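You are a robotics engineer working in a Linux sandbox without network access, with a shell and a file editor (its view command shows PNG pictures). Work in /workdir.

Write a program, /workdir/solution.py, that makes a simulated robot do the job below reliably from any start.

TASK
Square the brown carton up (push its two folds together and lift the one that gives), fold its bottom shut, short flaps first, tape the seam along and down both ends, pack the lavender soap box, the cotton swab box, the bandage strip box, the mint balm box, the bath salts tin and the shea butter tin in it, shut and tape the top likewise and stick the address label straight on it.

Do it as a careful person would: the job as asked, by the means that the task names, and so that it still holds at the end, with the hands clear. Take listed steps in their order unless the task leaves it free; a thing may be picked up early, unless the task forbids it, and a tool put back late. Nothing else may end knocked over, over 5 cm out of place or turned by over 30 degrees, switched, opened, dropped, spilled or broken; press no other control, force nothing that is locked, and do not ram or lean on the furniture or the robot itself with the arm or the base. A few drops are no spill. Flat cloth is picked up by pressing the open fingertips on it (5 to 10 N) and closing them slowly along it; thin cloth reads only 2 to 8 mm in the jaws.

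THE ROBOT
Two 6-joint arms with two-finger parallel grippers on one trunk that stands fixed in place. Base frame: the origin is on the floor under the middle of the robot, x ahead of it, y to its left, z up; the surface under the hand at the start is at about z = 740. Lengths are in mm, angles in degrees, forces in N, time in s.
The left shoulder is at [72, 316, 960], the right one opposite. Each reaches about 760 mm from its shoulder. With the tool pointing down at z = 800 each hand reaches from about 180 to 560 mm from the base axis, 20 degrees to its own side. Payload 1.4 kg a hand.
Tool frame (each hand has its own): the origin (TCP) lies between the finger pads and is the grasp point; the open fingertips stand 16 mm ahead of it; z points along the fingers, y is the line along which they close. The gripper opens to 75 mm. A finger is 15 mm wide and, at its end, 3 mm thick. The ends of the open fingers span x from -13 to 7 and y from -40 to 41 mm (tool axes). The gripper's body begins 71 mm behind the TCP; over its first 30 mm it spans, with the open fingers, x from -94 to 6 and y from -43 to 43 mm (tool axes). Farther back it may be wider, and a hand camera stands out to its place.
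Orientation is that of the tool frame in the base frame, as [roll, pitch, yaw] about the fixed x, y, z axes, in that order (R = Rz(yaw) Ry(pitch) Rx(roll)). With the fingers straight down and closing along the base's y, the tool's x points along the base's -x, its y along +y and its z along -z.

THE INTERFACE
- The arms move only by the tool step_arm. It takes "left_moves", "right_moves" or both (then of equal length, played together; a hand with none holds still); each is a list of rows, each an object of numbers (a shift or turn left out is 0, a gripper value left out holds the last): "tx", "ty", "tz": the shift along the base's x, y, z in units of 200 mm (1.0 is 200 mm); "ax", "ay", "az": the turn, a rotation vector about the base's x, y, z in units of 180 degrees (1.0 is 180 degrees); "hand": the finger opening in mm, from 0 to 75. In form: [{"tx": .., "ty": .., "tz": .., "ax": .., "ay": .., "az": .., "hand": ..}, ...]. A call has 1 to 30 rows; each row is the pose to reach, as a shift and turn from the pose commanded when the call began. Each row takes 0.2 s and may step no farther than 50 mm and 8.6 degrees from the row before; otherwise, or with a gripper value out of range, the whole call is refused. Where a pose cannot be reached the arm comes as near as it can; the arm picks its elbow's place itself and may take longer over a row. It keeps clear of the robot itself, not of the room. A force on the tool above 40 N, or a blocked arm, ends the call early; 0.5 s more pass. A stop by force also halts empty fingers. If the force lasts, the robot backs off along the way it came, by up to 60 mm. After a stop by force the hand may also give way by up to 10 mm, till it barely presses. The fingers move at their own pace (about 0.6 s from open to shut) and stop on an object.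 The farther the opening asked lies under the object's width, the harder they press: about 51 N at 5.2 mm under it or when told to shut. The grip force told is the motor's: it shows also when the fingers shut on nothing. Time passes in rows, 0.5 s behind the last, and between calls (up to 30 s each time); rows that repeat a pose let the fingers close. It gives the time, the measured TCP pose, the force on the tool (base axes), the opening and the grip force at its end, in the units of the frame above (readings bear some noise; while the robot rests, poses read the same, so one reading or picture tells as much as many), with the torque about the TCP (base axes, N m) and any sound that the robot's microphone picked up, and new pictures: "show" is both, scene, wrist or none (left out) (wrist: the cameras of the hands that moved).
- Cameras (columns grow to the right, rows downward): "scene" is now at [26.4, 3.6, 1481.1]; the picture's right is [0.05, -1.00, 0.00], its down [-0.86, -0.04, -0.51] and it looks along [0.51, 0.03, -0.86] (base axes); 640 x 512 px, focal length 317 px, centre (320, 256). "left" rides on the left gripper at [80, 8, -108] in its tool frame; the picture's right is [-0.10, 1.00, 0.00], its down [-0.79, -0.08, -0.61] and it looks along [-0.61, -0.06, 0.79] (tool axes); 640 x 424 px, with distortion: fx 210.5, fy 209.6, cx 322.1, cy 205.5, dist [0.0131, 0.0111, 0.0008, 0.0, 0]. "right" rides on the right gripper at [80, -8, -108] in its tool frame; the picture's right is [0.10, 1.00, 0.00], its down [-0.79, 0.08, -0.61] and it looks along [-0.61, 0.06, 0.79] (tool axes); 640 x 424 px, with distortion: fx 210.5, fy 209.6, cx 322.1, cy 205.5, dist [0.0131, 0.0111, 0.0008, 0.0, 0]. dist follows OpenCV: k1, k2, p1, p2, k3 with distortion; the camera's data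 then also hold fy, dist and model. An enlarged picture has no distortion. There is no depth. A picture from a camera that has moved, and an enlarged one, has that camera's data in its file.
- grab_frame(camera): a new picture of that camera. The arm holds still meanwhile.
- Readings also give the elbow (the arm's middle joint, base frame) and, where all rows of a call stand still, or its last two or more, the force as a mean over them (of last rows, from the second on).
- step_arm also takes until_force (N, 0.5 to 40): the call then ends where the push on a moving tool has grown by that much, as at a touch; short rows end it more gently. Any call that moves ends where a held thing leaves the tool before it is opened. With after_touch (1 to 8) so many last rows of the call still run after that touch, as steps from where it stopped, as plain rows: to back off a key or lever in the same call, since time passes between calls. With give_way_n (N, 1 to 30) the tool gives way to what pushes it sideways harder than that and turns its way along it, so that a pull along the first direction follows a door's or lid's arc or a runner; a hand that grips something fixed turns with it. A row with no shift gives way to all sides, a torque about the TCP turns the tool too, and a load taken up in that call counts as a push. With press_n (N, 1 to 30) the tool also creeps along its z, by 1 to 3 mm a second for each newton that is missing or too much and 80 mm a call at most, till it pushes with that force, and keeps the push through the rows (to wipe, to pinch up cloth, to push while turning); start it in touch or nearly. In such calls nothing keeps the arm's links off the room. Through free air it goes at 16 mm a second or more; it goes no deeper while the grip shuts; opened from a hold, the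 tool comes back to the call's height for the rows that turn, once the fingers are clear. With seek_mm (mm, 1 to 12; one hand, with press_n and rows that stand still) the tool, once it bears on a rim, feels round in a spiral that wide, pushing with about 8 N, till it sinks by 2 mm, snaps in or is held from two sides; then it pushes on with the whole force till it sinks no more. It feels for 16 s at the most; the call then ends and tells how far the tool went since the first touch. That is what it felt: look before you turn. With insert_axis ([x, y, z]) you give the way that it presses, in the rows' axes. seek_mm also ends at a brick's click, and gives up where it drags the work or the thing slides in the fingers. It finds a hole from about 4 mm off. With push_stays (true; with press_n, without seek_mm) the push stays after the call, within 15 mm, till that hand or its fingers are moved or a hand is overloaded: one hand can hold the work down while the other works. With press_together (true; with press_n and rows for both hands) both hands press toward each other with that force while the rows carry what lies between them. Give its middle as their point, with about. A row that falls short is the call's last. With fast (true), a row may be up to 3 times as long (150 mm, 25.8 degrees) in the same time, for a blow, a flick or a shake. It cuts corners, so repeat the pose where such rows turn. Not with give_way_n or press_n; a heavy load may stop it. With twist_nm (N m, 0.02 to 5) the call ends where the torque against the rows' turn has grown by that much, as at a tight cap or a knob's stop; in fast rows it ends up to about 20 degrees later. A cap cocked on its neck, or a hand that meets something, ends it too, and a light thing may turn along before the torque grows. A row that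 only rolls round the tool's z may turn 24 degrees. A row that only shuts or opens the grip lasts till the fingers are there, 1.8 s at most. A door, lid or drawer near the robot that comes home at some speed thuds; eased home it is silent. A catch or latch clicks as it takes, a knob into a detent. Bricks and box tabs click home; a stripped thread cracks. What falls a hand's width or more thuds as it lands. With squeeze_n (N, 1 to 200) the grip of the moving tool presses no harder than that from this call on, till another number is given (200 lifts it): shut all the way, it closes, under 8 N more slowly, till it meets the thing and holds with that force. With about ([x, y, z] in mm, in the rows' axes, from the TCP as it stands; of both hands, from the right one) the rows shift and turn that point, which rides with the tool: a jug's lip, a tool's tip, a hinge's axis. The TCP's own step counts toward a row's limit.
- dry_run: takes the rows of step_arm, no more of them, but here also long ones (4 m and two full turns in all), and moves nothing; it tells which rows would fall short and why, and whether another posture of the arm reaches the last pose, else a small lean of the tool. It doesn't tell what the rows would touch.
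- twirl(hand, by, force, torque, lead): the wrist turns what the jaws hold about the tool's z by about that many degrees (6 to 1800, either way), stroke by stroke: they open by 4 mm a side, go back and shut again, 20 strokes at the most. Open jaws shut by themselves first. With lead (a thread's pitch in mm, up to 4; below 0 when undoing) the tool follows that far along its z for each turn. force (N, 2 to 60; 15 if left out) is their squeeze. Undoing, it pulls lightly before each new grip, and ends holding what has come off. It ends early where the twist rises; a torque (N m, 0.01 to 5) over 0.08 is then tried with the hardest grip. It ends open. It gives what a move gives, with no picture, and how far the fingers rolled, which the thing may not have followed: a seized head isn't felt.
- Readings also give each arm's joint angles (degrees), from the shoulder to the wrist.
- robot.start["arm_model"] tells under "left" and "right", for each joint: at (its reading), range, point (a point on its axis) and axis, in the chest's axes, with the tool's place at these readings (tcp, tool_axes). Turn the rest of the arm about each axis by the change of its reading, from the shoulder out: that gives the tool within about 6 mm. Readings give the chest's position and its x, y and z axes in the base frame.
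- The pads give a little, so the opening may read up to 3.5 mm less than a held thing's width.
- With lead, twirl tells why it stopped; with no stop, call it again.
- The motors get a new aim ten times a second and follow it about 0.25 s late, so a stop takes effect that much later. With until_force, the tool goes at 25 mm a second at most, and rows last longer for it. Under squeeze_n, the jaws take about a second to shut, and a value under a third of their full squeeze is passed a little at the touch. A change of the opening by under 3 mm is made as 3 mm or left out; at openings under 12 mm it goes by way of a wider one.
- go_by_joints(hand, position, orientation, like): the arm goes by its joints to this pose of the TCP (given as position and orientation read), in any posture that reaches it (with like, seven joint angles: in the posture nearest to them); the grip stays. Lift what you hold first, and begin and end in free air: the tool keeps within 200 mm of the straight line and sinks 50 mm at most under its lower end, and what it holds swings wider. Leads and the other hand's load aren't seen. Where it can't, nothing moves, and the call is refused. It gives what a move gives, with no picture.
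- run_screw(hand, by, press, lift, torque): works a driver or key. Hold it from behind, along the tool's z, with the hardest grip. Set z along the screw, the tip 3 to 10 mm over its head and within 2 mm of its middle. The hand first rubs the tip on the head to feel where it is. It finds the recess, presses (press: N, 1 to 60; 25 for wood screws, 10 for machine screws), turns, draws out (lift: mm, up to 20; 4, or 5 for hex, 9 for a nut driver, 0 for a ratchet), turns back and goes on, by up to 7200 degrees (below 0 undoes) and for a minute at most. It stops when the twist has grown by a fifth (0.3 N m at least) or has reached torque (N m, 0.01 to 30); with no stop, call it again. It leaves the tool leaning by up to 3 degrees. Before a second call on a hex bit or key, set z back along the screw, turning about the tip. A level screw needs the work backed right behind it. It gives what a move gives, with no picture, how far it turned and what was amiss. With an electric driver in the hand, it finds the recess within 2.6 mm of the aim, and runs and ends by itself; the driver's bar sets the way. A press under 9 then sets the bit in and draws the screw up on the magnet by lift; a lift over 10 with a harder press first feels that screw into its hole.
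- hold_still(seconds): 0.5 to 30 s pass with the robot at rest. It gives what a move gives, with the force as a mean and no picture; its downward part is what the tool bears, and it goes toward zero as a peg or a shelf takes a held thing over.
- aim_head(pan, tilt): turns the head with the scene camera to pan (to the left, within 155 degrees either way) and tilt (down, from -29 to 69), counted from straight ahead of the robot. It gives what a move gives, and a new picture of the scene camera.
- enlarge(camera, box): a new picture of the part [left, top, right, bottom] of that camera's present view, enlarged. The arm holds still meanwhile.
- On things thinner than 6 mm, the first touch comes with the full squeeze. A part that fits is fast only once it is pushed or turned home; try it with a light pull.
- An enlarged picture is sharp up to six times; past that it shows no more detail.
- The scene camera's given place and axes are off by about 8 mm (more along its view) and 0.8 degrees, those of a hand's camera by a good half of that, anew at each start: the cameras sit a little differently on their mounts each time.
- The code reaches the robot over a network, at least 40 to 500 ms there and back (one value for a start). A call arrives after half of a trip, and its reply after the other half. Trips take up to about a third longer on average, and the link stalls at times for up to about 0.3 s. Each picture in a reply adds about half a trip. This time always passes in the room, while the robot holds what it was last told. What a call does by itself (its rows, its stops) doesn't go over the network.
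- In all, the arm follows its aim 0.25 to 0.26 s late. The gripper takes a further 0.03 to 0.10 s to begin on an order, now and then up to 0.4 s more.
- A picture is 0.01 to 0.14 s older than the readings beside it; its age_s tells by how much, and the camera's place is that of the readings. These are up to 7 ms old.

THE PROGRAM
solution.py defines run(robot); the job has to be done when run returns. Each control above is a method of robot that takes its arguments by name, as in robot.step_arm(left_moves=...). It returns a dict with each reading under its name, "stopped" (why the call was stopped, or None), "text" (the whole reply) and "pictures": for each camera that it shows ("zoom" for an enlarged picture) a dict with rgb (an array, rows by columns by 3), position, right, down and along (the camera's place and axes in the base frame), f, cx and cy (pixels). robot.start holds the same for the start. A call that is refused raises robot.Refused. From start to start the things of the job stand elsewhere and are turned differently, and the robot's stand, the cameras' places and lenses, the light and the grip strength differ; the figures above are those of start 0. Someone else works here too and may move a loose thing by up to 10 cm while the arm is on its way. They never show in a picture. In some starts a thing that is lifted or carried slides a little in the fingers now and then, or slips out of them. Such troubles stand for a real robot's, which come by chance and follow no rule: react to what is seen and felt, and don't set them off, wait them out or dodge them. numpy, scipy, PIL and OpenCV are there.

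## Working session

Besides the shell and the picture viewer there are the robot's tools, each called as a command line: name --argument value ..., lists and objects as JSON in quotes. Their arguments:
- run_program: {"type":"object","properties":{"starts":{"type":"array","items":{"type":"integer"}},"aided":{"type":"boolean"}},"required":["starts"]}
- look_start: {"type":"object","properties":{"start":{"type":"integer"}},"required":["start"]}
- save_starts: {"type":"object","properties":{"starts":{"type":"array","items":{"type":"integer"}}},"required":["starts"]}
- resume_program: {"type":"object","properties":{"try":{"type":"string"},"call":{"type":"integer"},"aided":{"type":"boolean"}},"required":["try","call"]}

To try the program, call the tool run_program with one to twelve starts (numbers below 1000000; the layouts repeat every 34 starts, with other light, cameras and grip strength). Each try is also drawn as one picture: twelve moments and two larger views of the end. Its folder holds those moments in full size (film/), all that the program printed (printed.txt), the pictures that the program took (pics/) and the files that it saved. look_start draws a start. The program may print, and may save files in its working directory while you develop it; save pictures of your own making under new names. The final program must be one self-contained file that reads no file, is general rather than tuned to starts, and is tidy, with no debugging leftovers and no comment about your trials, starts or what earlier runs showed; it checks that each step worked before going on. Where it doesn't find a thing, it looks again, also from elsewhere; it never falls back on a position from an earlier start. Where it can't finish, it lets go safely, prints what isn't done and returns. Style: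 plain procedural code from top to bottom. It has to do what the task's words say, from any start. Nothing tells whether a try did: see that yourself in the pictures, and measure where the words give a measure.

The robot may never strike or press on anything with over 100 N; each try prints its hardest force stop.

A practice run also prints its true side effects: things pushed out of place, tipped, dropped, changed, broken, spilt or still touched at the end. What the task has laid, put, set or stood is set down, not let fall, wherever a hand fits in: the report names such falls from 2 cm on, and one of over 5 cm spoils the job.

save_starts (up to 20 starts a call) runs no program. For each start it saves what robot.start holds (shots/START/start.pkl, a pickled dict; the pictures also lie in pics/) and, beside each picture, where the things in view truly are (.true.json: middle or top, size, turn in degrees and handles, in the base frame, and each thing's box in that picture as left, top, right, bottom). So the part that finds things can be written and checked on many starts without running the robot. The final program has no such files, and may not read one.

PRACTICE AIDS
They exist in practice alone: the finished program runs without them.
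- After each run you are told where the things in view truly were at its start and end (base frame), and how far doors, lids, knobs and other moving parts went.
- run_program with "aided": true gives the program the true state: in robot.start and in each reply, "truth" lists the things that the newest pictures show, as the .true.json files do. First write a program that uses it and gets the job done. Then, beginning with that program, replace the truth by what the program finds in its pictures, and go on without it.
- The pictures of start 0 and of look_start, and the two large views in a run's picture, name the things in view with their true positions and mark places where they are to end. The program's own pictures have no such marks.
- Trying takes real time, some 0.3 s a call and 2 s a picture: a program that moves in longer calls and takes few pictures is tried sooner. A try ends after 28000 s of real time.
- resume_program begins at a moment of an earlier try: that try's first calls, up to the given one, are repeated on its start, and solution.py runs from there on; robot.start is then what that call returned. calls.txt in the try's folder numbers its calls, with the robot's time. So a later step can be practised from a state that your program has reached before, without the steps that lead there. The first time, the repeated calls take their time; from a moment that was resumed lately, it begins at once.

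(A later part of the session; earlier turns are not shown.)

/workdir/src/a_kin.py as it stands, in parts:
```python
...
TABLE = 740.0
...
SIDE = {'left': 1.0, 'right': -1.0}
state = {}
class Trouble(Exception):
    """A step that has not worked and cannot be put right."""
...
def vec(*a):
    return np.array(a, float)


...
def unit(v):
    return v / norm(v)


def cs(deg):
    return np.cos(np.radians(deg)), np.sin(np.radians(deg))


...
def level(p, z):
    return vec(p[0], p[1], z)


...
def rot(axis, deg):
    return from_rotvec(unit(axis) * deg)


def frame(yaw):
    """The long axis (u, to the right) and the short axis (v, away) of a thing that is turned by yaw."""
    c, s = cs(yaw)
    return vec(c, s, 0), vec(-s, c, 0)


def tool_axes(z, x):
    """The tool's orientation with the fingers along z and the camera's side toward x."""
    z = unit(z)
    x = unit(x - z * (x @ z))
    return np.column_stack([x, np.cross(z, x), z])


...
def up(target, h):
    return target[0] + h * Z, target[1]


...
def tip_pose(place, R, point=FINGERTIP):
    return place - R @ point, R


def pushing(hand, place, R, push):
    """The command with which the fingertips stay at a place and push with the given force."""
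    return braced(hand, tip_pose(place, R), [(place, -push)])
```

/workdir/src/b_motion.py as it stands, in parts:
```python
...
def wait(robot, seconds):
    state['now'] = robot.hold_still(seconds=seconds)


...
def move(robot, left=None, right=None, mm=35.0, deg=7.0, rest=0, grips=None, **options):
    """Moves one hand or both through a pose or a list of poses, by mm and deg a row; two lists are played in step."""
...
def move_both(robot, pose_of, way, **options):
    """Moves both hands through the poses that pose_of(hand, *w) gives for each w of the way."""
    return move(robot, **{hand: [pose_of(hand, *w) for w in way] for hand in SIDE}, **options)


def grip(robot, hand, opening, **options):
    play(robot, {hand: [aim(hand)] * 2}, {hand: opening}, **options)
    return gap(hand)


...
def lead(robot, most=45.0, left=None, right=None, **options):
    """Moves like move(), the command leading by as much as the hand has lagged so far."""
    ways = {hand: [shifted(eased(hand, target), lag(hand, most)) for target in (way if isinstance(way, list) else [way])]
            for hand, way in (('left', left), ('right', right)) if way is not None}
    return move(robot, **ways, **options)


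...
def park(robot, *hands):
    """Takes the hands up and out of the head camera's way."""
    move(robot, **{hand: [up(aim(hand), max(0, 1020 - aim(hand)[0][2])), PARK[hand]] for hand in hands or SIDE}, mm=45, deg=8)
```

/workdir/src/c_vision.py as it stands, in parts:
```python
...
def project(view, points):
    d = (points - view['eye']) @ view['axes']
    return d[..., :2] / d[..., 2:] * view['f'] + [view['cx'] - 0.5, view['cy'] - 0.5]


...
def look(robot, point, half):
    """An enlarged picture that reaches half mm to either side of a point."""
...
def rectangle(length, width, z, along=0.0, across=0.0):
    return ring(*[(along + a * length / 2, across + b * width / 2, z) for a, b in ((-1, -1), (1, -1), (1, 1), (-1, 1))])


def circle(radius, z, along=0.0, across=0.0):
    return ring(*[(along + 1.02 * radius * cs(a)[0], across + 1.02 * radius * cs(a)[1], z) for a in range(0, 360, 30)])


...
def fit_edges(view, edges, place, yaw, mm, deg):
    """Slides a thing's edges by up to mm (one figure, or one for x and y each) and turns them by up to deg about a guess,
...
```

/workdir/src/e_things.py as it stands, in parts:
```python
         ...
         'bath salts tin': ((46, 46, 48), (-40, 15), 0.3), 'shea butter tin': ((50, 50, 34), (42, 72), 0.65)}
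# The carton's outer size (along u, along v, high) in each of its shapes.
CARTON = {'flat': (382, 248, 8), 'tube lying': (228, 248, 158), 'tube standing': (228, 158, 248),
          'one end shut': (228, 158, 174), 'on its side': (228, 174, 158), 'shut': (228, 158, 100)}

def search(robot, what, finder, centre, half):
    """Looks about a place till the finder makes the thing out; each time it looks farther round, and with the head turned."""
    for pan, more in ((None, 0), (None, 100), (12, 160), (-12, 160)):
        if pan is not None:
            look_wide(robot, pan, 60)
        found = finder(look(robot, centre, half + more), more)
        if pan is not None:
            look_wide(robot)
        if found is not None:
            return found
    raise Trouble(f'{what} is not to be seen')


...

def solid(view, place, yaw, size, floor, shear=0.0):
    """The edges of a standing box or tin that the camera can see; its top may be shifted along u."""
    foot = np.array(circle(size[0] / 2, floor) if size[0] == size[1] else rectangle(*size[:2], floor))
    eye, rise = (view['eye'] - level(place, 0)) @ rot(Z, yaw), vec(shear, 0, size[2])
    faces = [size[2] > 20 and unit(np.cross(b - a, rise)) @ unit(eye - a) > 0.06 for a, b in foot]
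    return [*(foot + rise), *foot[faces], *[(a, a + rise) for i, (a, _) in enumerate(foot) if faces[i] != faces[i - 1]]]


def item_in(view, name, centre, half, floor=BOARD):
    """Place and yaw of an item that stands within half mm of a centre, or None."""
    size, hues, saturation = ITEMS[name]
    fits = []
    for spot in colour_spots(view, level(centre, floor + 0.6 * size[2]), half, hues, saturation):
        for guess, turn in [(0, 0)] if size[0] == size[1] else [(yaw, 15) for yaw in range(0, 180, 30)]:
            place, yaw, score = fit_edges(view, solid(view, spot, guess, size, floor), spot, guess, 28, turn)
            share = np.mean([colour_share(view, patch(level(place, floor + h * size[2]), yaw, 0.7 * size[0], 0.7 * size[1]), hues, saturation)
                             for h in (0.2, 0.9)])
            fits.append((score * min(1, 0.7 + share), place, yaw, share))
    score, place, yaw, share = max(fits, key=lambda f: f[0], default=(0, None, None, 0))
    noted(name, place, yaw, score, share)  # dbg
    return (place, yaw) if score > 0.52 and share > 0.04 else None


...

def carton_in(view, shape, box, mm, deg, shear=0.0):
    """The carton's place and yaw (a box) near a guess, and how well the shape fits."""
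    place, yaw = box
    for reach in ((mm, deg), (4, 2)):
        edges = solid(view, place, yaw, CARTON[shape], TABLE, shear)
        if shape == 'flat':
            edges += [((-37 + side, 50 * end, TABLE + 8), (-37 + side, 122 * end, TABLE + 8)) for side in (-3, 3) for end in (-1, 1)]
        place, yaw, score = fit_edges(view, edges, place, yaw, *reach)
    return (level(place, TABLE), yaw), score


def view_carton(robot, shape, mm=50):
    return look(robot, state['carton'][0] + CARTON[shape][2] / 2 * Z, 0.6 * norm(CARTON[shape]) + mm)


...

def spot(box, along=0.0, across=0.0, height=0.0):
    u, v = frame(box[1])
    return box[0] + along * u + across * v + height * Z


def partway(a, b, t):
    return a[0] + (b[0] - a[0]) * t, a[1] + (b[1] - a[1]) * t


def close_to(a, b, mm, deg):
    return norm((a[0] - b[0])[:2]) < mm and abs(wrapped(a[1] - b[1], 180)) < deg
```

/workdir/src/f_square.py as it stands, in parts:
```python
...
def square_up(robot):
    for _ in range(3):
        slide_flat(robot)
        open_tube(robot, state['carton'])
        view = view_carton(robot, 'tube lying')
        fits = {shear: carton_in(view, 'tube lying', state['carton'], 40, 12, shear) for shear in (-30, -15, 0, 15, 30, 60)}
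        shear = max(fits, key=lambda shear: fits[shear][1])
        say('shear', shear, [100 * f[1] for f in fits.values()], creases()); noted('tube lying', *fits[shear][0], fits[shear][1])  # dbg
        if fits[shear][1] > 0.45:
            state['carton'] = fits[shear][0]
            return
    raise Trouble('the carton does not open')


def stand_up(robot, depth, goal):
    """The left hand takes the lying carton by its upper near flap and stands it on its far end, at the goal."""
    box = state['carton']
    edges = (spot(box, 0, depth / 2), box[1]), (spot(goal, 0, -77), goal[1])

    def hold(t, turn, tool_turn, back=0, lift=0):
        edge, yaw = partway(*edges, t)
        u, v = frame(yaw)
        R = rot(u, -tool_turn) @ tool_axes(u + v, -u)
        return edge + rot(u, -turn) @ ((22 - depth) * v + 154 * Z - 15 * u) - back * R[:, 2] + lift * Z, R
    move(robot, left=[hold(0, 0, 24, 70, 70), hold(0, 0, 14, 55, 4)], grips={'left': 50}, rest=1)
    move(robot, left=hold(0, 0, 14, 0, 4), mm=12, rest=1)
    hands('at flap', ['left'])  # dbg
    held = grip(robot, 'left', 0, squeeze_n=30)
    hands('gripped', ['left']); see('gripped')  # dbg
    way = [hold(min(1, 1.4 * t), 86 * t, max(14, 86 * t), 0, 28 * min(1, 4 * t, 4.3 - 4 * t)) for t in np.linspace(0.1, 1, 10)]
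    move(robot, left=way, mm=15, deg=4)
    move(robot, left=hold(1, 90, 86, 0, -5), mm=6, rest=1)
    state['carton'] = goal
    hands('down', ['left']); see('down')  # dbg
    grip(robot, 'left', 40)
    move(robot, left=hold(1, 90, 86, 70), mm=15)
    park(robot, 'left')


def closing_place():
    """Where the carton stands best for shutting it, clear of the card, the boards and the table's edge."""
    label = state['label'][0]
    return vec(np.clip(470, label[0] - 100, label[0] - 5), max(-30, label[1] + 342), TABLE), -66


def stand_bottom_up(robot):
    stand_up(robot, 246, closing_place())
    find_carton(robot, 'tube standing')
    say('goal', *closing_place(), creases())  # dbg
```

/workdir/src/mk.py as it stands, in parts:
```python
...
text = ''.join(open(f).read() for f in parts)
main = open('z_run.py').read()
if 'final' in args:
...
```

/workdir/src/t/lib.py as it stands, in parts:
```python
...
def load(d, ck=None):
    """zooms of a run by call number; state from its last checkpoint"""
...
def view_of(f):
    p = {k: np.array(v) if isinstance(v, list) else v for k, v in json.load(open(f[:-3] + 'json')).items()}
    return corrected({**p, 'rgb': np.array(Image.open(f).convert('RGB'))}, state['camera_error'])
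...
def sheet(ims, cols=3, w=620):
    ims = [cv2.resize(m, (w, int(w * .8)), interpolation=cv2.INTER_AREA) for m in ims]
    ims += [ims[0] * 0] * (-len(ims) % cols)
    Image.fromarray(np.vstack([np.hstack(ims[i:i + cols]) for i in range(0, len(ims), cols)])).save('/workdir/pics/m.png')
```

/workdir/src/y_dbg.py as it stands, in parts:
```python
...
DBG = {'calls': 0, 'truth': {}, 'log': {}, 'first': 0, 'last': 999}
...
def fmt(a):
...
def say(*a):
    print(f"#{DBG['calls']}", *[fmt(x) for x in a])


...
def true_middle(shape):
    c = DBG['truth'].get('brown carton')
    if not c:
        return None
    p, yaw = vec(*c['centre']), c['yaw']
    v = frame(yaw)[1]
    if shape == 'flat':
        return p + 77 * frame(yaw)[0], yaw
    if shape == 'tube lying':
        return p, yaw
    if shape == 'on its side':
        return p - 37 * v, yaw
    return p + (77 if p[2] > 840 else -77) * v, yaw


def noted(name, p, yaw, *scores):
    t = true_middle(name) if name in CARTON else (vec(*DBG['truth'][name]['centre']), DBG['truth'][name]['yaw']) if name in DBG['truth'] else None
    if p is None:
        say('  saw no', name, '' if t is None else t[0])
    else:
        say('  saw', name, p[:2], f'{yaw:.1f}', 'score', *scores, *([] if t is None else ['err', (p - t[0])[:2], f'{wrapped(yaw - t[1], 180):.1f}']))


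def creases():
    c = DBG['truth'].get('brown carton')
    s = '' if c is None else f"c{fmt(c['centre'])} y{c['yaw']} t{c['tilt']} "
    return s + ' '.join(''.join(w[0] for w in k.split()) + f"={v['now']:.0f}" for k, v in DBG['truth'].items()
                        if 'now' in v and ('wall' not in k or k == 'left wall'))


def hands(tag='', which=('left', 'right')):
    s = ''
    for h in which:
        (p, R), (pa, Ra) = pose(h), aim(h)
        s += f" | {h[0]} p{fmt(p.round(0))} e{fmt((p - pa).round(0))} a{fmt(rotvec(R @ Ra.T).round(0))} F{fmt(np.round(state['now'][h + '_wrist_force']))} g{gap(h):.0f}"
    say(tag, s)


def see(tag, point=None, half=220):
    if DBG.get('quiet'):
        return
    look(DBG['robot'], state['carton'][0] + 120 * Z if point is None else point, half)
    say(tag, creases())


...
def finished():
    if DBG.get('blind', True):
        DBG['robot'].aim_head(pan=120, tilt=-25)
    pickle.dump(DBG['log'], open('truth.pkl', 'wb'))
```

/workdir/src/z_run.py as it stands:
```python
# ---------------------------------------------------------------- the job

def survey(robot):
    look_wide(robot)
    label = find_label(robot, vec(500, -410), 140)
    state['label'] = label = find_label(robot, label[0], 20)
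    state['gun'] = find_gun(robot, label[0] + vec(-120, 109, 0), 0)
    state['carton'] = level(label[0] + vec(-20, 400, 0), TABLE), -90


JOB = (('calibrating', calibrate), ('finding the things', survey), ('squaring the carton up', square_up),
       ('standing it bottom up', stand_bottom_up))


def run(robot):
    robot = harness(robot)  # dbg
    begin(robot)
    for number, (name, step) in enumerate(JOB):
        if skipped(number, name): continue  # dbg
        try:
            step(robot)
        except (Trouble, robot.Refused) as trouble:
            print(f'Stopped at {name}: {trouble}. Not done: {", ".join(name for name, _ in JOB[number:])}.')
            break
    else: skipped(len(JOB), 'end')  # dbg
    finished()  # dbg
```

run_program --starts '[25,26,28]' --aided true

```text
start 25: the program ran to its end; ended at 196 s after 97 calls; force stops 0; side effects: none; picture: runs/064_start25/film.png
truly, at the start (base frame, mm): brown carton middle [318.0, -38.0, 742.0], turned -85.0 degrees; lavender soap box middle [360.0, 359.0, 763.0], turned 5.0 degrees; brown carton inside top [276.0, -41.0, 818.0], turned -85.0 degrees; cotton swab box middle [470.0, 369.0, 764.0], turned 5.0 degrees; bandage strip box middle [368.0, 275.0, 762.0], turned 5.0 degrees; mint balm box middle [477.0, 285.0, 766.0], turned 5.0 degrees; bath salts tin middle [375.0, 195.0, 773.0], turned 5.0 degrees; shea butter tin middle [485.0, 205.0, 766.0], turned 5.0 degrees; address label middle [430.0, -498.0, 824.0], turned -90.0 degrees; toiletries work board middle [423.0, 275.0, 744.0], turned 5.0 degrees; brown carton front bottom flap middle [232.0, -45.0, 742.0], turned to 0.0 degrees (shut 90.0, open 0.0); brown carton left bottom flap middle [233.0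, -10.0, 748.0], turned to 0.0 degrees (shut 90.0, open 0.0); brown carton left wall middle [315.0, -3.0, 748.0], turned to 2.0 degrees (shut 90.0, open 0.0); brown carton back bottom flap middle [244.0, -194.0, 751.0], turned to 0.0 degrees (shut 90.0, open 0.0); brown carton back wall middle [330.0, -187.0, 751.0], turned to 178.0 degrees (shut 90.0, open 0.0); brown carton front top flap middle [404.0, -31.0, 742.0], turned to 0.0 degrees (shut 90.0, open 0.0)
truly, at the end (base frame, mm): brown carton middle [353.0, -43.0, 864.0], turned -65.0 degrees; lavender soap box middle [360.0, 359.0, 763.0], turned 5.0 degrees; brown carton inside top [423.0, -11.0, 906.0], turned -65.0 degrees; cotton swab box middle [470.0, 369.0, 764.0], turned 5.0 degrees; bandage strip box middle [368.0, 275.0, 762.0], turned 5.0 degrees; mint balm box middle [477.0, 285.0, 766.0], turned 5.0 degrees; bath salts tin middle [375.0, 195.0, 773.0], turned 5.0 degrees; shea butter tin middle [485.0, 205.0, 766.0], turned 5.0 degrees; address label middle [430.0, -498.0, 824.0], turned -90.0 degrees; label feeder middle [456.0, -498.0, 786.0], turned -90.0 degrees; packing work board middle [405.0, -435.0, 744.0], turned -90.0 degrees; red tape gun middle [403.0, -372.0, 778.0], turned 0.0 degrees; toiletries work board middle [423.0, 275.0, 744.0], turned 5.0 degrees
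truly, parts that move: brown carton front bottom flap turns from 90 (shut) to 0 (open) degrees: 0 at the start, 0 to 0.2 on the way, 0.2 at the end; brown carton left bottom flap turns from 90 (shut) to 0 (open) degrees: 0 at the start, 0 to 0 on the way, 0 at the end; brown carton left wall turns from 90 (shut) to 0 (open) degrees: 2 at the start, 2 to 135 on the way, 87.2 at the end; brown carton back bottom flap turns from 90 (shut) to 0 (open) degrees: 0 at the start, -10.8 to 4 on the way, 1 at the end; brown carton back wall turns from 90 (shut) to 0 (open) degrees: 178 at the start, 45 to 178 on the way, 92.8 at the end; brown carton front top flap turns from 90 (shut) to 0 (open) degrees: 0 at the start, 0 to 0 on the way, 0 at the end; brown carton left top flap turns from 90 (shut) to 0 (open) degrees: 0 at the start, 0 to 3.9 on the way, 1.2 at the end; brown carton back top flap turns from 90 (shut) to 0 (open) degrees: 0 at the start, 0 to 0 on the way, 0 at the end
== stage 0 calibrating call 0 t=0
#52 errors [-1.9 -3.5 -0.1 -0.7 -0 0.8] [0.2 0.8 0.5 1.4 1.2 5.7 3.1 0.7 -2.8 0 -1.3 -0 0.7] [-0 0.5 0.4 0.6 0.5 -2.5 0.6 -0.4 -3 0.1 -1 0 0.7] [505.8 195.9 1052.1] 27
== stage 1 finding the things call 53 t=81
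#55   saw address label [425.4 -501.1] -90.4 score 0.90 err [-4.6 -3.1] -0.4
#56   saw address label [425.4 -501.1] -90.0 score 0.86 err [-4.6 -3.1] 0.0
#57   saw red tape gun [399.2 -374] -1.2 score 0.71 1.00 err [-3.8 -2] -1.2
== stage 2 squaring the carton up call 58 t=85
#59   saw flat [321.9 -117.1] -85.8 score 0.57 err [-2.8 -2.4] -0.8
#61 hover c[318 -38 742] y-85.0 t0 lw=2 lbf=0 bbf=0 fbf=0 ltf=0 ftf=0
#63 dragged  | l p[421 14 763] e[-6 -10 11] a[-3 2 -0] F[-5 0 8] g0 | r p[420 -187 763] e[-8 4 8] a[2 3 -0] F[-4 -3 11] g0
#66   saw flat [443.5 -86.2] -89.6 score 0.53 err [-1.8 -3.2] -0.6
#68 down  | l p[441 119 754] e[-1 -4 7] a[-2 1 0] F[-4 2 10] g0 | r p[445 -289 760] e[-0 2 2] a[1 0 -0] F[-1 2 3] g0
#70 squeezed  | l p[440 110 757] e[-3 54 -24] a[15 -1 -0] F[1 26 6] g0 | r p[441 -253 760] e[-1 -61 -17] a[-17 -2 4] F[4 -26 1] g0
#71 9  | l p[440 110 757] e[-3 54 -24] a[15 -1 -0] F[0 26 7] g0 | r p[442 -252 779] e[0 -62 -20] a[-17 -2 4] F[1 -23 -0] g0
#72 9 c[444 4 742] y-90.0 t0 lw=9 ltf=0 rbf=-0 lbf=0 bbf=0
#73 68  | l p[441 116 755] e[-3 10 1] a[2 1 -0] F[1 6 9] g0 | r p[443 -175 884] e[-1 -8 -4] a[-2 0 0] F[-1 -2 -1] g0
#74 68 c[445 2 743] y-89.0 t0 lw=68 ltf=0 lbf=0 rbf=-0 rtf=-0
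#77 135  | l p[443 4 755] e[1 7 -11] a[3 0 1] F[-0 5 -6] g0 | r p[440 -163 854] e[-6 -11 9] a[-2 1 -0] F[-1 -10 18] g0
#78 135 c[444 -128 750] y-91.0 t4 lw=135 rtf=-0 rbf=-0 ltf=4 lbf=0
#83 shear -15 [57.9 61.7 61.3 54.5 50 46.5] c[447 -122 742] y-90.0 t0 rbf=-0 bbf=0
#83   saw tube lying [441.5 -128.6] -89.7 score 0.62 err [-5.5 -6.6] 0.3
== stage 3 standing it bottom up call 84 t=166
#86 at flap  | l p[339 -114 900] e[-1 -0 2] a[-1 0 0] F[-2 3 1] g50
#87 gripped  | l p[340 -116 906] e[-0 -2 8] a[-1 -2 -0] F[-1 0 2] g3
#88 gripped c[447 -122 742] y-90.0 t0 bbf=-11 lbf=0 rbf=-0 fbf=0 lw=91
#90 down  | l p[486 15 967] e[2 -0 8] a[-1 -1 1] F[-3 2 6] g3
#91 down c[353 -43 864] y-65.0 t90 bbf=4 rbf=-0 lbf=0 fbf=0 lw=87
#95   saw tube standing [419.7 -12] -65.4 score 0.54 err [-3.1 -1.5] -0.4
#95 goal [420.4 -30 740] -66 c[353 -43 864] y-65.0 t90 
== stage 4 end call 96 t=193

start 26: the program ran to its end; ended at 188 s after 97 calls; force stops 0; side effects: none; picture: runs/064_start26/film.png
truly, at the start (base frame, mm): lavender soap box middle [746.0, 421.0, 763.0], turned -146.0 degrees; brown carton inside top [442.0, 150.0, 818.0], turned -85.0 degrees; cotton swab box middle [655.0, 359.0, 764.0], turned -146.0 degrees; bandage strip box middle [699.0, 491.0, 762.0], turned -146.0 degrees; mint balm box middle [607.0, 430.0, 766.0], turned -146.0 degrees; bath salts tin middle [654.0, 558.0, 773.0], turned -146.0 degrees; shea butter tin middle [563.0, 496.0, 766.0], turned -146.0 degrees; address label middle [566.0, -317.0, 824.0], turned -86.0 degrees; brown carton back bottom flap middle [409.0, -3.0, 751.0], turned to 0.0 degrees (shut 90.0, open 0.0); brown carton front bottom flap middle [398.0, 146.0, 742.0], turned to 0.0 degrees (shut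 90.0, open 0.0); brown carton left bottom flap middle [399.0, 181.0, 748.0], turned to 0.0 degrees (shut 90.0, open 0.0); brown carton back wall middle [495.0, 4.0, 751.0], turned to 178.0 degrees (shut 90.0, open 0.0); brown carton left wall middle [481.0, 188.0, 748.0], turned to 2.0 degrees (shut 90.0, open 0.0); brown carton back top flap middle [582.0, 10.0, 751.0], turned to 0.0 degrees (shut 90.0, open 0.0); red tape gun middle [529.0, -193.0, 778.0], turned 4.0 degrees; brown carton front top flap middle [570.0, 160.0, 742.0], turned to 0.0 degrees (shut 90.0, open 0.0)
truly, at the end (base frame, mm): brown carton middle [397.0, 8.0, 864.0], turned -66.0 degrees; lavender soap box middle [746.0, 421.0, 763.0], turned -146.0 degrees; brown carton inside top [467.0, 40.0, 906.0], turned -66.0 degrees; cotton swab box middle [655.0, 359.0, 764.0], turned -146.0 degrees; mint balm box middle [607.0, 430.0, 766.0], turned -146.0 degrees; shea butter tin middle [563.0, 496.0, 766.0], turned -146.0 degrees; address label middle [566.0, -317.0, 824.0], turned -86.0 degrees; brown carton left bottom flap middle [423.0, 137.0, 946.0], turned to 0.0 degrees (shut 90.0, open 0.0)
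truly, parts that move: brown carton back bottom flap turns from 90 (shut) to 0 (open) degrees: 0 at the start, -10 to 3.2 on the way, 1.2 at the end; brown carton front bottom flap turns from 90 (shut) to 0 (open) degrees: 0 at the start, 0 to 0.2 on the way, 0.2 at the end; brown carton left bottom flap turns from 90 (shut) to 0 (open) degrees: 0 at the start, 0 to 0 on the way, 0 at the end; brown carton back wall turns from 90 (shut) to 0 (open) degrees: 178 at the start, 45 to 178 on the way, 93.8 at the end; brown carton left wall turns from 90 (shut) to 0 (open) degrees: 2 at the start, 2 to 135 on the way, 86.2 at the end; brown carton back top flap turns from 90 (shut) to 0 (open) degrees: 0 at the start, 0 to 0 on the way, 0 at the end; brown carton front top flap turns from 90 (shut) to 0 (open) degrees: 0 at the start, 0 to 0.3 on the way, 0.3 at the end; brown carton left top flap turns from 90 (shut) to 0 (open) degrees: 0 at the start, 0 to 3.6 on the way, 1.3 at the end
== stage 0 calibrating call 0 t=0
#52 errors [0.5 -1.4 3 0.2 -0.2 0.6] [0 0.4 0.1 -2.6 -0 1 -9 2.6 -2.6 0.1 -1.2 -0 0.8] [-0.2 0.6 0.6 0.6 -0.7 -2.1 6.6 -1.9 -2.8 0 -1 -0 0.7] [657.8 350.2 1208.3] 27
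== stage 1 finding the things call 53 t=77
#55   saw address label [565.9 -317.1] -85.8 score 0.90 err [-0.1 -0.1] 0.2
#56   saw address label [565.9 -317.1] -85.8 score 0.88 err [-0.1 -0.1] 0.2
#57   saw red tape gun [530.6 -192.9] 3.5 score 0.72 1.00
== stage 2 squaring the carton up call 58 t=81
#59   saw flat [493.9 77] -85.9 score 0.50
#61 hover c[484 153 742] y-85.0 t0 lw=2 lbf=0 bbf=0 fbf=0 ltf=0 ftf=0
#63 dragged  | l p[462 200 763] e[-2 -13 13] a[-4 1 1] F[-2 -1 8] g0 | r p[466 -0 764] e[4 2 8] a[2 -0 -0] F[5 -2 6] g0
#66   saw flat [488.2 99.9] -87.4 score 0.51
#68 down  | l p[479 303 755] e[-2 -5 9] a[-2 0 1] F[-3 -0 11] g0 | r p[497 -105 758] e[-0 -1 0] a[-0 -0 0] F[1 0 1] g0
#70 squeezed  | l p[478 294 757] e[2 59 -20] a[16 -3 -4] F[2 28 8] g0 | r p[493 -67 761] e[-0 -72 -21] a[-18 -1 1] F[10 -21 0] g0
#71 9  | l p[478 294 757] e[2 59 -20] a[16 -3 -4] F[2 28 8] g0 | r p[494 -66 781] e[1 -72 -22] a[-18 -1 1] F[4 -24 0] g0
#72 9 c[482 186 742] y-88.0 t0 lw=10 lbf=0 ltf=0 rbf=-0 btf=0
#73 68  | l p[479 301 756] e[-1 10 3] a[2 -0 -1] F[3 6 10] g0 | r p[493 14 886] e[2 -7 -2] a[-2 -0 -0] F[-4 -6 0] g0
#74 68 c[483 184 745] y-88.0 t1 lw=68 lbf=0 ltf=0 rtf=0 rbf=-0
#77 135  | l p[484 188 757] e[1 8 -9] a[3 -0 0] F[-1 4 -5] g0 | r p[486 25 856] e[-4 -9 14] a[-0 1 0] F[4 -7 20] g0
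#78 135 c[485 56 750] y-88.0 t4 lw=135 rbf=-0 ltf=4 rtf=0 lbf=0
#83 shear 0 [53.8 60.8 61.7 59.5 56.1 45.2] c[486 65 742] y-87.0 t0 lbf=0
#83   saw tube lying [485.6 62.4] -87.2 score 0.62 err [-0.4 -2.6] -0.2
== stage 3 standing it bottom up call 84 t=159
#86 at flap  | l p[384 72 899] e[0 -1 1] a[-0 0 -0] F[-2 0 2] g50
#87 gripped  | l p[386 71 906] e[2 -1 8] a[-0 -2 -0] F[-0 0 2] g3
#88 gripped c[483 65 743] y-87.0 t1 bbf=-10 lbf=0 rbf=-0 fbf=0 lw=91
#90 down  | l p[535 69 967] e[1 -1 8] a[-1 -1 0] F[1 0 7] g3
#91 down c[397 8 864] y-66.0 t90 bbf=3 lbf=0 rbf=-0 fbf=0 lw=86
#95   saw tube standing [469.2 39.5] -66.0 score 0.57 err [1.9 0.2] 0.0
#95 goal [470 24.9 740] -66 c[397 8 864] y-66.0 t90 lbf=0
== stage 4 end call 96 t=185

start 28: the program ran to its end; ended at 185 s after 98 calls; force stops 0; side effects: none; picture: runs/064_start28/film.png
truly, at the start (base frame, mm): brown carton middle [501.0, 24.0, 742.0], turned -97.0 degrees; lavender soap box middle [563.0, 250.0, 763.0], turned -169.0 degrees; brown carton inside top [459.0, 30.0, 818.0], turned -97.0 degrees; cotton swab box middle [455.0, 229.0, 764.0], turned -169.0 degrees; bandage strip box middle [547.0, 333.0, 762.0], turned -169.0 degrees; mint balm box middle [439.0, 312.0, 766.0], turned -169.0 degrees; bath salts tin middle [532.0, 412.0, 773.0], turned -169.0 degrees; shea butter tin middle [424.0, 391.0, 766.0], turned -169.0 degrees; address label middle [593.0, -451.0, 824.0], turned -89.0 degrees; brown carton back bottom flap middle [397.0, -114.0, 751.0], turned to 0.0 degrees (shut 90.0, open 0.0); brown carton front bottom flap middle [416.0, 35.0, 742.0], turned to 0.0 degrees (shut 90.0, open 0.0); brown carton right bottom flap middle [396.0, -149.0, 744.0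], turned to -0.0 degrees (shut 90.0, open 0.0); brown carton left bottom flap middle [424.0, 70.0, 748.0], turned to 0.0 degrees (shut 90.0, open 0.0); brown carton back wall middle [482.0, -124.0, 751.0], turned to 178.0 degrees (shut 90.0, open 0.0); brown carton left wall middle [506.0, 59.0, 748.0], turned to 2.0 degrees (shut 90.0, open 0.0); brown carton back top flap middle [568.0, -135.0, 751.0], turned to 0.0 degrees (shut 90.0, open 0.0)
truly, at the end (base frame, mm): brown carton middle [422.0, -54.0, 864.0], turned -65.0 degrees; lavender soap box middle [563.0, 250.0, 763.0], turned -169.0 degrees; brown carton inside top [492.0, -22.0, 906.0], turned -65.0 degrees; cotton swab box middle [455.0, 229.0, 764.0], turned -169.0 degrees; bandage strip box middle [547.0, 333.0, 762.0], turned -169.0 degrees; mint balm box middle [439.0, 312.0, 766.0], turned -169.0 degrees; bath salts tin middle [532.0, 412.0, 773.0], turned -169.0 degrees; shea butter tin middle [424.0, 391.0, 766.0], turned -169.0 degrees; address label middle [593.0, -451.0, 824.0], turned -89.0 degrees; toiletries work board middle [492.0, 328.0, 744.0], turned -169.0 degrees
truly, parts that move: brown carton back bottom flap turns from 90 (shut) to 0 (open) degrees: 0 at the start, -10.6 to 3.8 on the way, 1.1 at the end; brown carton front bottom flap turns from 90 (shut) to 0 (open) degrees: 0 at the start, 0 to 0 on the way, 0 at the end; brown carton right bottom flap turns from 90 (shut) to 0 (open) degrees: -0 at the start, -0 to -0 on the way, -0 at the end; brown carton left bottom flap turns from 90 (shut) to 0 (open) degrees: 0 at the start, 0 to 0 on the way, 0 at the end; brown carton back wall turns from 90 (shut) to 0 (open) degrees: 178 at the start, 45 to 178 on the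 way, 93.2 at the end; brown carton left wall turns from 90 (shut) to 0 (open) degrees: 2 at the start, 2 to 135 on the way, 86.8 at the end; brown carton back top flap turns from 90 (shut) to 0 (open) degrees: 0 at the start, -0.9 to 0 on the way, -0.9 at the end; brown carton left top flap turns from 90 (shut) to 0 (open) degrees: 0 at the start, 0 to 3.5 on the way, 1.2 at the end
== stage 0 calibrating call 0 t=0
#52 errors [-0.8 -3.3 2.7 0.1 0.2 -0] [0.1 0.8 0.9 0.7 0.7 -1.6 12.1 2 -3.2 0 -1.3 -0 0.7] [-0.3 1.1 -0.4 -2.6 -0.7 0.6 -6.6 -1.4 -2.5 -0.2 -1.2 -0 0.7] [560.1 354.9 1212.6] 24
== stage 1 finding the things call 53 t=74
#55   saw address label [597.9 -449.5] -89.6 score 0.89 err [4.9 1.5] -0.6
#56   saw address label [597.9 -449.5] -89.6 score 0.87 err [4.9 1.5] -0.6
#57   saw red tape gun [571 -323.7] -0.4 score 0.70 1.00
== stage 2 squaring the carton up call 58 t=77
#59   saw flat [500.5 -51.2] -97.7 score 0.50 err [8.9 1.2] -0.7
#61 hover c[501 24 742] y-97.0 t0 lw=2 lbf=0 rbf=-0 bbf=0 fbf=0 ltf=0
#63 dragged  | l p[468 67 761] e[10 -13 11] a[-4 -1 1] F[5 -2 6] g0 | r p[458 -133 763] e[-1 2 6] a[1 0 -0] F[-3 -3 7] g0
#66   saw flat [487.9 -33.6] -92.3 score 0.51 err [8.6 1.4] -0.3
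#68 down  | l p[497 171 752] e[-0 -4 6] a[-2 0 0] F[4 0 7] g0 | r p[480 -239 759] e[0 -1 2] a[-0 -0 0] F[-1 0 2] g0
#70 squeezed  | l p[495 161 754] e[5 56 -23] a[15 -3 -1] F[7 25 4] g0 | r p[479 -203 761] e[-5 -68 -18] a[-18 -0 3] F[-2 -26 0] g0
#71 9  | l p[495 161 754] e[5 56 -23] a[15 -3 -1] F[6 25 4] g0 | r p[478 -201 780] e[-6 -68 -20] a[-18 -0 3] F[-0 -25 2] g0
#72 9 c[482 51 742] y-93.0 t0 lw=9 ltf=0 rbf=-0 lbf=0 btf=0 ftf=0
#73 68  | l p[496 168 753] e[-0 10 -0] a[2 -1 -1] F[1 5 4] g0 | r p[481 -127 891] e[-3 -14 4] a[-3 0 0] F[2 -8 12] g0
#74 68 c[482 50 743] y-92.0 t0 lw=67 ltf=0 lbf=0 rtf=0 rbf=-0
#77 135  | l p[489 57 751] e[0 9 -14] a[4 -0 1] F[1 4 -7] g0 | r p[480 -101 865] e[-6 -3 22] a[2 1 -0] F[-0 -12 26] g0
#78 135 c[474 -87 747] y-93.0 t3 lw=135 ltf=4 lbf=0 rtf=0 rbf=-0
#83 shear 0 [55.5 58.3 61.6 59.2 49.7 46.7] c[474 -97 742] y-93.0 t0 rbf=-0
#83   saw tube lying [479.7 -93] -93.3 score 0.62 err [5.7 4] -0.3
== stage 3 standing it bottom up call 84 t=153
#86 at flap  | l p[379 -73 900] e[-0 -1 2] a[-0 -0 0] F[-2 2 2] g50
#87 gripped  | l p[381 -74 907] e[1 -2 9] a[-1 -2 -0] F[-1 0 3] g3
#88 gripped c[474 -97 742] y-93.0 t1 bbf=-11 lbf=0 rbf=-0 fbf=0 lw=91
#90 down  | l p[564 14 966] e[2 -1 7] a[-1 -1 0] F[-6 2 3] g3
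#91 down c[422 -54 864] y-65.0 t90 bbf=4 lbf=0 rbf=-0 fbf=0 lw=87
#95   saw tube standing [497.3 -16.5] -65.2 score 0.45 err [5.5 5] -0.2
#96   saw tube standing [494.8 -16.6] -64.9 score 0.48 err [3 4.9] 0.1
#96 goal [497.9 -30 740] -66 c[422 -54 864] y-65.0 t90 
== stage 4 end call 97 t=183
```

```bash
cd /workdir/src; sed -i "s/if DBG.get('blind', True)/if DBG.get('blind')/" y_dbg.py; cat > t/c1.py <<'EOF'
exec(open('/workdir/src/t/lib.py').read())
ims=[]
for n,call,shape in ((25,83,'tube lying'),(25,95,'tube standing'),(28,95,'tube standing')):
    z,log=load(f'064_start{n}'); DBG['truth']=log[call]; view=view_of(z[call])
    box,score=carton_in(view,shape,true_middle(shape),30,10); im=view['rgb'].copy()
    for e in solid(view,*box,CARTON[shape],TABLE):
        for q in np.linspace(*e,6): cv2.circle(im,tuple(map(int,project(view,level(box[0],0)+rot(Z,box[1])@q))),2,(0,0,255),-1)
    ims.append(im)
sheet(ims)
EOF
python3 t/c1.py
```

```text
(no output)
```

View /workdir/pics/m.png

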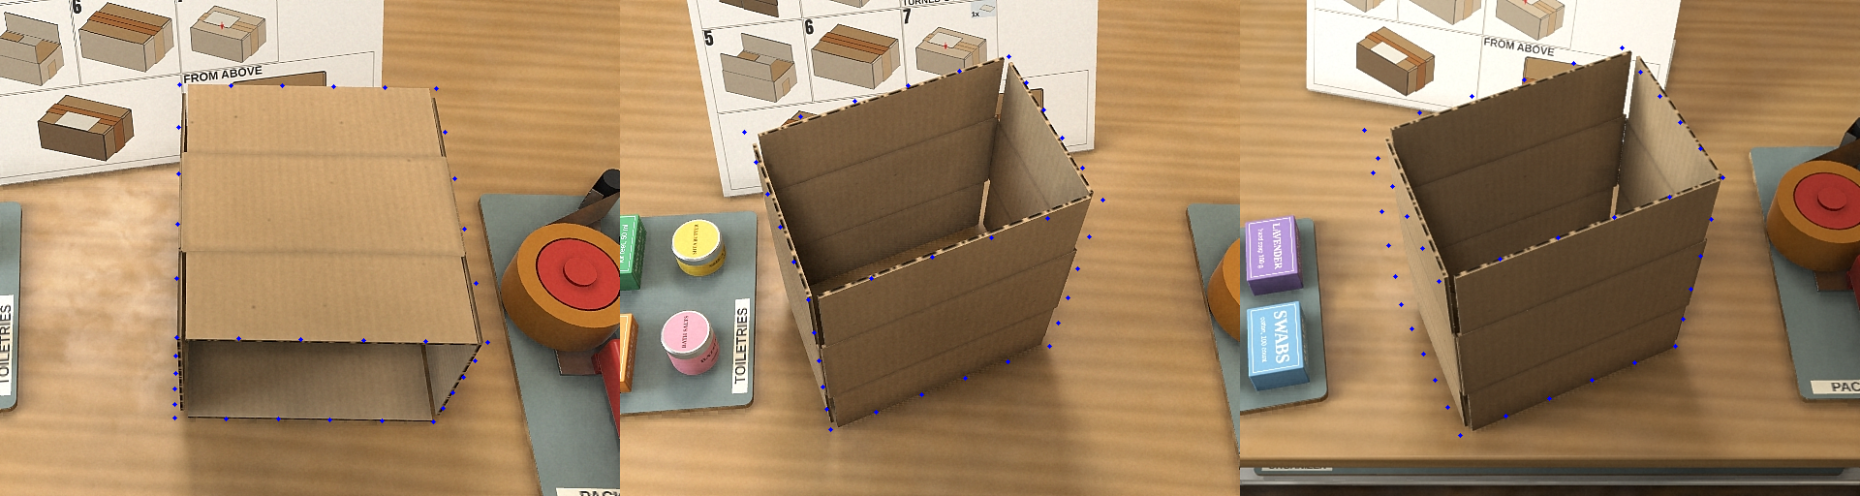

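```bash
cd /workdir/src; python3 - <<'EOF'
s=open('e_things.py').read()
s=s.replace('''def solid(view, place, yaw, size, floor, shear=0.0):
    """The edges of a standing box or tin that the camera can see; its top may be shifted along u."""
    foot = np.array(circle(size[0] / 2, floor) if size[0] == size[1] else rectangle(*size[:2], floor))
''','''def solid(view, place, yaw, size, floor, shear=0.0, skew=0.0):
    """The edges of a box or tin that the camera can see. Its top may be shifted along u (shear), or its far side (skew)."""
    foot = np.array(circle(size[0] / 2, floor) if size[0] == size[1] else rectangle(*size[:2], floor))
    foot[..., 0] += skew * foot[..., 1] / size[1]
''')
s=s.replace("mm, deg, shear=0.0):","mm, deg, **askew):").replace("CARTON[shape], TABLE, shear)","CARTON[shape], TABLE, **askew)")
open('e_things.py','w').write(s)
EOF
sed -i 's/40, 12, shear) for/40, 12, shear=shear) for/' f_square.py
cat > t/c2.py <<'EOF'
exec(open('/workdir/src/t/lib.py').read())
def scan(shape,data,key):
    P=dict(zip('LWH',CARTON[shape])); P['s']=0
    def sc(P):
        CARTON[shape]=(P['L'],P['W'],P['H']); return [carton_in(v,shape,b,6,2,**{key:P['s']}) for v,b in data]
    for it in range(2):
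        for k in 'sLWH':
            opts=[P[k]+d for d in (-8,-6,-4,-2,0,2,4,6,8)]
            r=[np.mean([x[1] for x in sc({**P,k:o})]) for o in opts]; P[k]=opts[int(np.argmax(r))]
    print(shape,P,[(fmt((x[0][0]-b[0])[:2]),fmt(x[0][1]-b[1]),fmt(x[1])) for x,(v,b) in zip(sc(P),data)])
if __name__=='__main__':
  for shape,call,key in (('tube lying',83,'shear'),('tube standing',95,'skew')):
    data=[]
    for n in (25,26,28):
        z,log=load(f'064_start{n}'); DBG['truth']=log[call]; data.append((view_of(z[call]),true_middle(shape)))
    scan(shape,data,key)
EOF
python3 t/c2.py
```

```text
tube lying {'L': 222, 'W': 248, 'H': 158, 's': -4} [('[-5.4 1.2]', '0.06', '0.80'), ('[-0.4 0.5]', '0.00', '0.77'), ('[5.4 3.3]', '-0.27', '0.76')]
tube standing {'L': 222, 'W': 152, 'H': 250, 's': 8} [('[-6.5 -3.5]', '-0.34', '0.79'), ('[-1.5 -2]', '0.08', '0.80'), ('[4.7 -2.6]', '-0.54', '0.69')]
```

```bash
cd /workdir/src; python3 - <<'EOF'
s=open('e_things.py').read()
a=s.index("# The carton's outer size"); b=s.index("def search")
s=s[:a]+'''LENGTH, WIDTH, FLAP = 222, 153, 76
BOTTOM_UP, UPRIGHT = 172, 98
# The carton's shapes. Lying: its size along u, along v and upward. Standing: the height of the upper flaps' hinges,
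# and the angles of the short and the long flaps.
LYING = {'flat': (382, 248, 8), 'tube': (LENGTH, 248, 158), 'one end shut': (LENGTH, 174, 158)}
OPEN, CREASED, FOLDED, SHUT = (0, 0), (70, 0), (90, 53), (90, 90)


'''+s[b:]
a=s.index("def solid"); b=s.index("def item_in")
s=s[:a]+'''def solid(view, box, size, floor):
    """The edges of a box or tin that the camera can see, those of its top first."""
    foot = np.array(circle(size[0] / 2, floor) if size[0] == size[1] else rectangle(*size[:2], floor))
    eye, rise = (view['eye'] - level(box[0], 0)) @ rot(Z, box[1]), size[2] * Z
    faces = [size[2] > 20 and unit(np.cross(b - a, rise)) @ unit(eye - a) > 0.06 for a, b in foot]
    return [*(foot + rise), *foot[faces], *[(a, a + rise) for i, (a, _) in enumerate(foot) if faces[i] != faces[i - 1]]]


'''+s[b:]
s=s.replace("solid(view, spot, guess, size, floor), spot, guess","solid(view, (seed, guess), size, floor), seed, guess").replace("for spot in colour_spots","for seed in colour_spots")
a=s.index("def carton_in"); b=s.index("def spot")
s=s[:a]+'''def carton_edges(view, box, shape):
    if shape == 'flat':
        slots = [((x, 50 * end, TABLE + 8), (x, 122 * end, TABLE + 8)) for x in (-40, -34) for end in (-1, 1)]
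        return solid(view, box, LYING[shape], TABLE) + slots
    if shape in LYING:
        return solid(view, box, LYING[shape], TABLE)
    height, (short, long) = shape
    edges = solid(view, box, (LENGTH, WIDTH, height), TABLE)
    hinges, edges = edges[:4], edges[4:]
    for (a, b), angle in zip(hinges, (long, short, long, short)):
        flap = FLAP * (cs(angle)[0] * Z + cs(angle)[1] * unit(np.cross(Z, b - a)))
        edges += [(a, b)] * (angle > 30) + [(a, a + flap), (a + flap, b + flap), (b + flap, b)] * (angle < 65)
    return edges


def carton_in(view, shape, box, mm, deg, shear=0.0):
    """The carton's place and yaw (a box) near a guess, and how well the shape fits. Shear shifts its back wall along u."""
    for reach in ((mm, deg), (4, 2)):
        edges = np.array(carton_edges(view, box, shape))
        edges[..., 0] += shear * (edges[..., 2] - TABLE if shape in LYING else edges[..., 1]) / WIDTH
        place, yaw, score = fit_edges(view, edges, *box, *reach)
        box = level(place, TABLE), yaw
    return box, score


def find_carton(robot, shape, mm=50, deg=16):
    """Looks where the carton has got to, and keeps that in mind."""
    def finder(view, more):
        box, score = max((carton_in(view, shape, state['carton'], mm + more / 2, deg + more / 5, shear)
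                          for shear in ((0,) if shape in LYING else (0, 8))), key=lambda fit: fit[1])
        noted(shape, *box, score)  # dbg
        return box if score > (0.4 if shape == 'flat' else 0.5) else None
    height = LYING[shape][2] if shape in LYING else shape[0] + FLAP
    state['carton'] = search(robot, 'the carton', finder, spot(state['carton'], height=height / 2), 220 + mm)
    return state['carton']


'''+s[b:]
open('e_things.py','w').write(s)
s=open('f_square.py').read()
s=s.replace("view = view_carton(robot, 'tube lying')","view = look(robot, spot(state['carton'], height=80), 260)").replace("'tube lying'","'tube'").replace("shear=shear","shear")
s=s.replace("(spot(goal, 0, -77), goal[1])","(spot(goal, 15, -82), goal[1])").replace("find_carton(robot, 'tube standing')","find_carton(robot, (BOTTOM_UP, OPEN))")
s=s.replace("if fits[shear][1] > 0.45:","if fits[shear][1] > 0.6:")
open('f_square.py','w').write(s)
s=open('y_dbg.py').read()
s=s.replace("shape == 'tube lying'","shape == 'tube'").replace("shape == 'on its side'","shape == 'one end shut'").replace("if name in CARTON else","if name in LYING or isinstance(name, tuple) else")
s=s.replace("say('  saw', name,","say('  saw', str(name),")
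open('y_dbg.py','w').write(s)
EOF
sed -i 's/^        say(.shear.*$/&/' f_square.py
cat > g_shut.py <<'EOF'
# ---------------------------------------------------------------- folding the flaps

def lid_of(box, height):
    """The carton's place at the level of its upper hinges, and its yaw."""
    return spot(box, height=height), box[1]


def crease_short_flaps(robot, height):
    """Bends both short flaps well in at once, so that the carton stays put and they stay leaning in."""
    lid = lid_of(state['carton'], height)
    u, v = frame(lid[1])

    def push(hand, angle):
        inward, (c, s) = SIDE[hand] * u, cs(angle)
        place = lid[0] - 4 * Z - 112 * inward + np.interp(angle, [30, 90], [62, 54]) * (c * Z + s * inward) + 5 * (s * Z - c * inward)
        return tip_pose(place, tool_axes(cs(32)[1] * inward - cs(32)[0] * Z + 0.25 * v, -inward))
    move(robot, **{hand: [up(push(hand, -25), 60), push(hand, -20)] for hand in SIDE}, grips={'left': 0, 'right': 0})
    for angles in ((-5, 8, 18), (28, 40), (52, 64), (78, 92), (106, 118)):
        lead(robot, **{hand: [push(hand, angle) for angle in angles] for hand in SIDE}, mm=8)
    hands('creased'); see('creased')  # dbg
    wait(robot, 6)
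    move(robot, **{hand: [push(hand, angle) for angle in (100, 70, 40)] + [up(push(hand, 40), 90)] for hand in SIDE}, mm=20)
    park(robot)
    find_carton(robot, (height, CREASED), 30, 10)
    say(creases())  # dbg


def fold_long_flaps(robot, height):
    """The right hand's sloping side holds down what is folded, while the left takes each long flap by its end and rolls it in."""
    lid = lid_of(state['carton'], height)
    u, v = frame(lid[1])

    def press(above, across=22, along=0):
        R = tool_axes(cs(50)[0] * rot(Z, -6) @ -u - cs(50)[1] * Z, Z)
        return tip_pose(spot(lid, along, across, above), R, vec(-51, 0, -20))

    def flap(side, angle, back=0, down=0):
        turn, (c, s) = rot(u, side * angle), cs(30 if side > 0 else 21)
        R = turn @ tool_axes(c * u - s * Z, -Z)
        return spot(lid, -98, side * 77, -down) + turn @ (56 * Z) - back * R[:, 2], R
    near, far = -1, 1
    move(robot, right=[press(160), press(100)], left=[flap(near, 0, 90, -90), flap(near, 0, 50)], grips={'left': 40})
    move(robot, right=press(25), left=flap(near, 0), mm=12, rest=1)
    grip(robot, 'left', 0, squeeze_n=35)
    move(robot, right=press(-12), mm=6, rest=1)
    hands('pressed'); see('pressed')  # dbg
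    move(robot, left=[flap(near, angle, down=3) for angle in np.linspace(0, 48, 7)], mm=6, deg=4, rest=1)
    hands('near 48'); see('near 48')  # dbg
    move(robot, right=press(75), mm=12)
    move(robot, left=[flap(near, angle, down=4) for angle in np.linspace(48, 76, 4)], right=press(75, -35, 30), mm=10, deg=4, rest=1)
    move(robot, right=press(8, -35, 30), mm=8, rest=1)
    hands('taken'); see('taken')  # dbg
    grip(robot, 'left', 12)
    move(robot, left=flap(near, 76, 45, 4), mm=10)
    move(robot, right=press(-5, -35, 30), mm=6, rest=1)
    move(robot, left=[flap(near, 50, 70, -20), flap(far, 0, 70, -10), flap(far, 0, 45)], grips={'left': 40})
    move(robot, left=flap(far, 0), mm=12, rest=1)
    grip(robot, 'left', 0)
    hands('far gripped'); see('far gripped')  # dbg
    move(robot, left=[flap(far, angle, down=3) for angle in np.linspace(0, 60, 7)], mm=6, deg=4, rest=20)
    hands('far 60'); see('far 60')  # dbg
    move(robot, right=press(70, -35, 30), mm=12)
    move(robot, right=press(70, 0, 35), grips={'right': 44}, rest=1)
    move(robot, right=press(28, 0, 35), mm=8, rest=1)
    grip(robot, 'left', 12)
    move(robot, left=flap(far, 60, 45, 3), mm=10)
    move(robot, right=press(-8, 0, 35), mm=6, rest=1)
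    hands('both flat'); see('both flat')  # dbg
    wait(robot, 6)
    move(robot, right=press(100, 0, 35), left=up(flap(far, 60, 70), 80), mm=15)
    park(robot)
    find_carton(robot, (height, FOLDED), 30, 10)
    say(creases())  # dbg


def twist(robot, height, goal):
    """Turns and shifts the standing carton between two fingertips that bear on the middles of its end walls."""
    box = state['carton']

    def touch(hand, t, off, above=-30, push=0):
        now, s = partway(box, goal, t), SIDE[hand]
        u, v = frame(now[1])
        R = rot(v, -18) @ tool_axes(-Z, -v) if hand == 'left' else rot(u, 28) @ tool_axes(-Z, -u)
        return pushing(hand, spot(now, -s * (118 + off), 0, height + above), R, s * push * u)
    move_both(robot, touch, [(0, 30, 120), (0, 22)], grips={'left': 0, 'right': 0}, mm=25)
    move_both(robot, touch, [(t, 0, -30, 4) for t in np.linspace(0, 1, 6)], mm=7, rest=2)
    hands('twisted')  # dbg
    move_both(robot, touch, [(1, 22)], mm=10)
    move_both(robot, touch, [(1, 30, 120)], mm=25)
    park(robot)
    state['carton'] = goal


def bring_to(robot, shape, goal, mm=15, deg=4):
    for _ in range(3):
        if close_to(state['carton'], goal, mm, deg):
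            return
        twist(robot, shape[0], goal)
        find_carton(robot, shape)
        say('goal', *goal)  # dbg
    if not close_to(state['carton'], goal, 2 * mm, 2 * deg):
        raise Trouble('the carton does not slide')


def taping_place():
    place = closing_place()[0]
    return place, np.interp(place[1], [-30, 25], [-38, -30])


EOF
python3 - <<'EOF'
s=open('z_run.py').read()
s=s.replace("""       ('standing it bottom up', stand_bottom_up))""","""       ('standing it bottom up', stand_bottom_up),
       ('creasing', lambda robot: crease_short_flaps(robot, BOTTOM_UP)),
       ('folding', lambda robot: fold_long_flaps(robot, BOTTOM_UP)),
       ('turning', lambda robot: bring_to(robot, (BOTTOM_UP, FOLDED), taping_place())))""")
open('z_run.py','w').write(s)
EOF
./mk.py from=064_start28:3
```

```text
resume 064_start28 call 84
```

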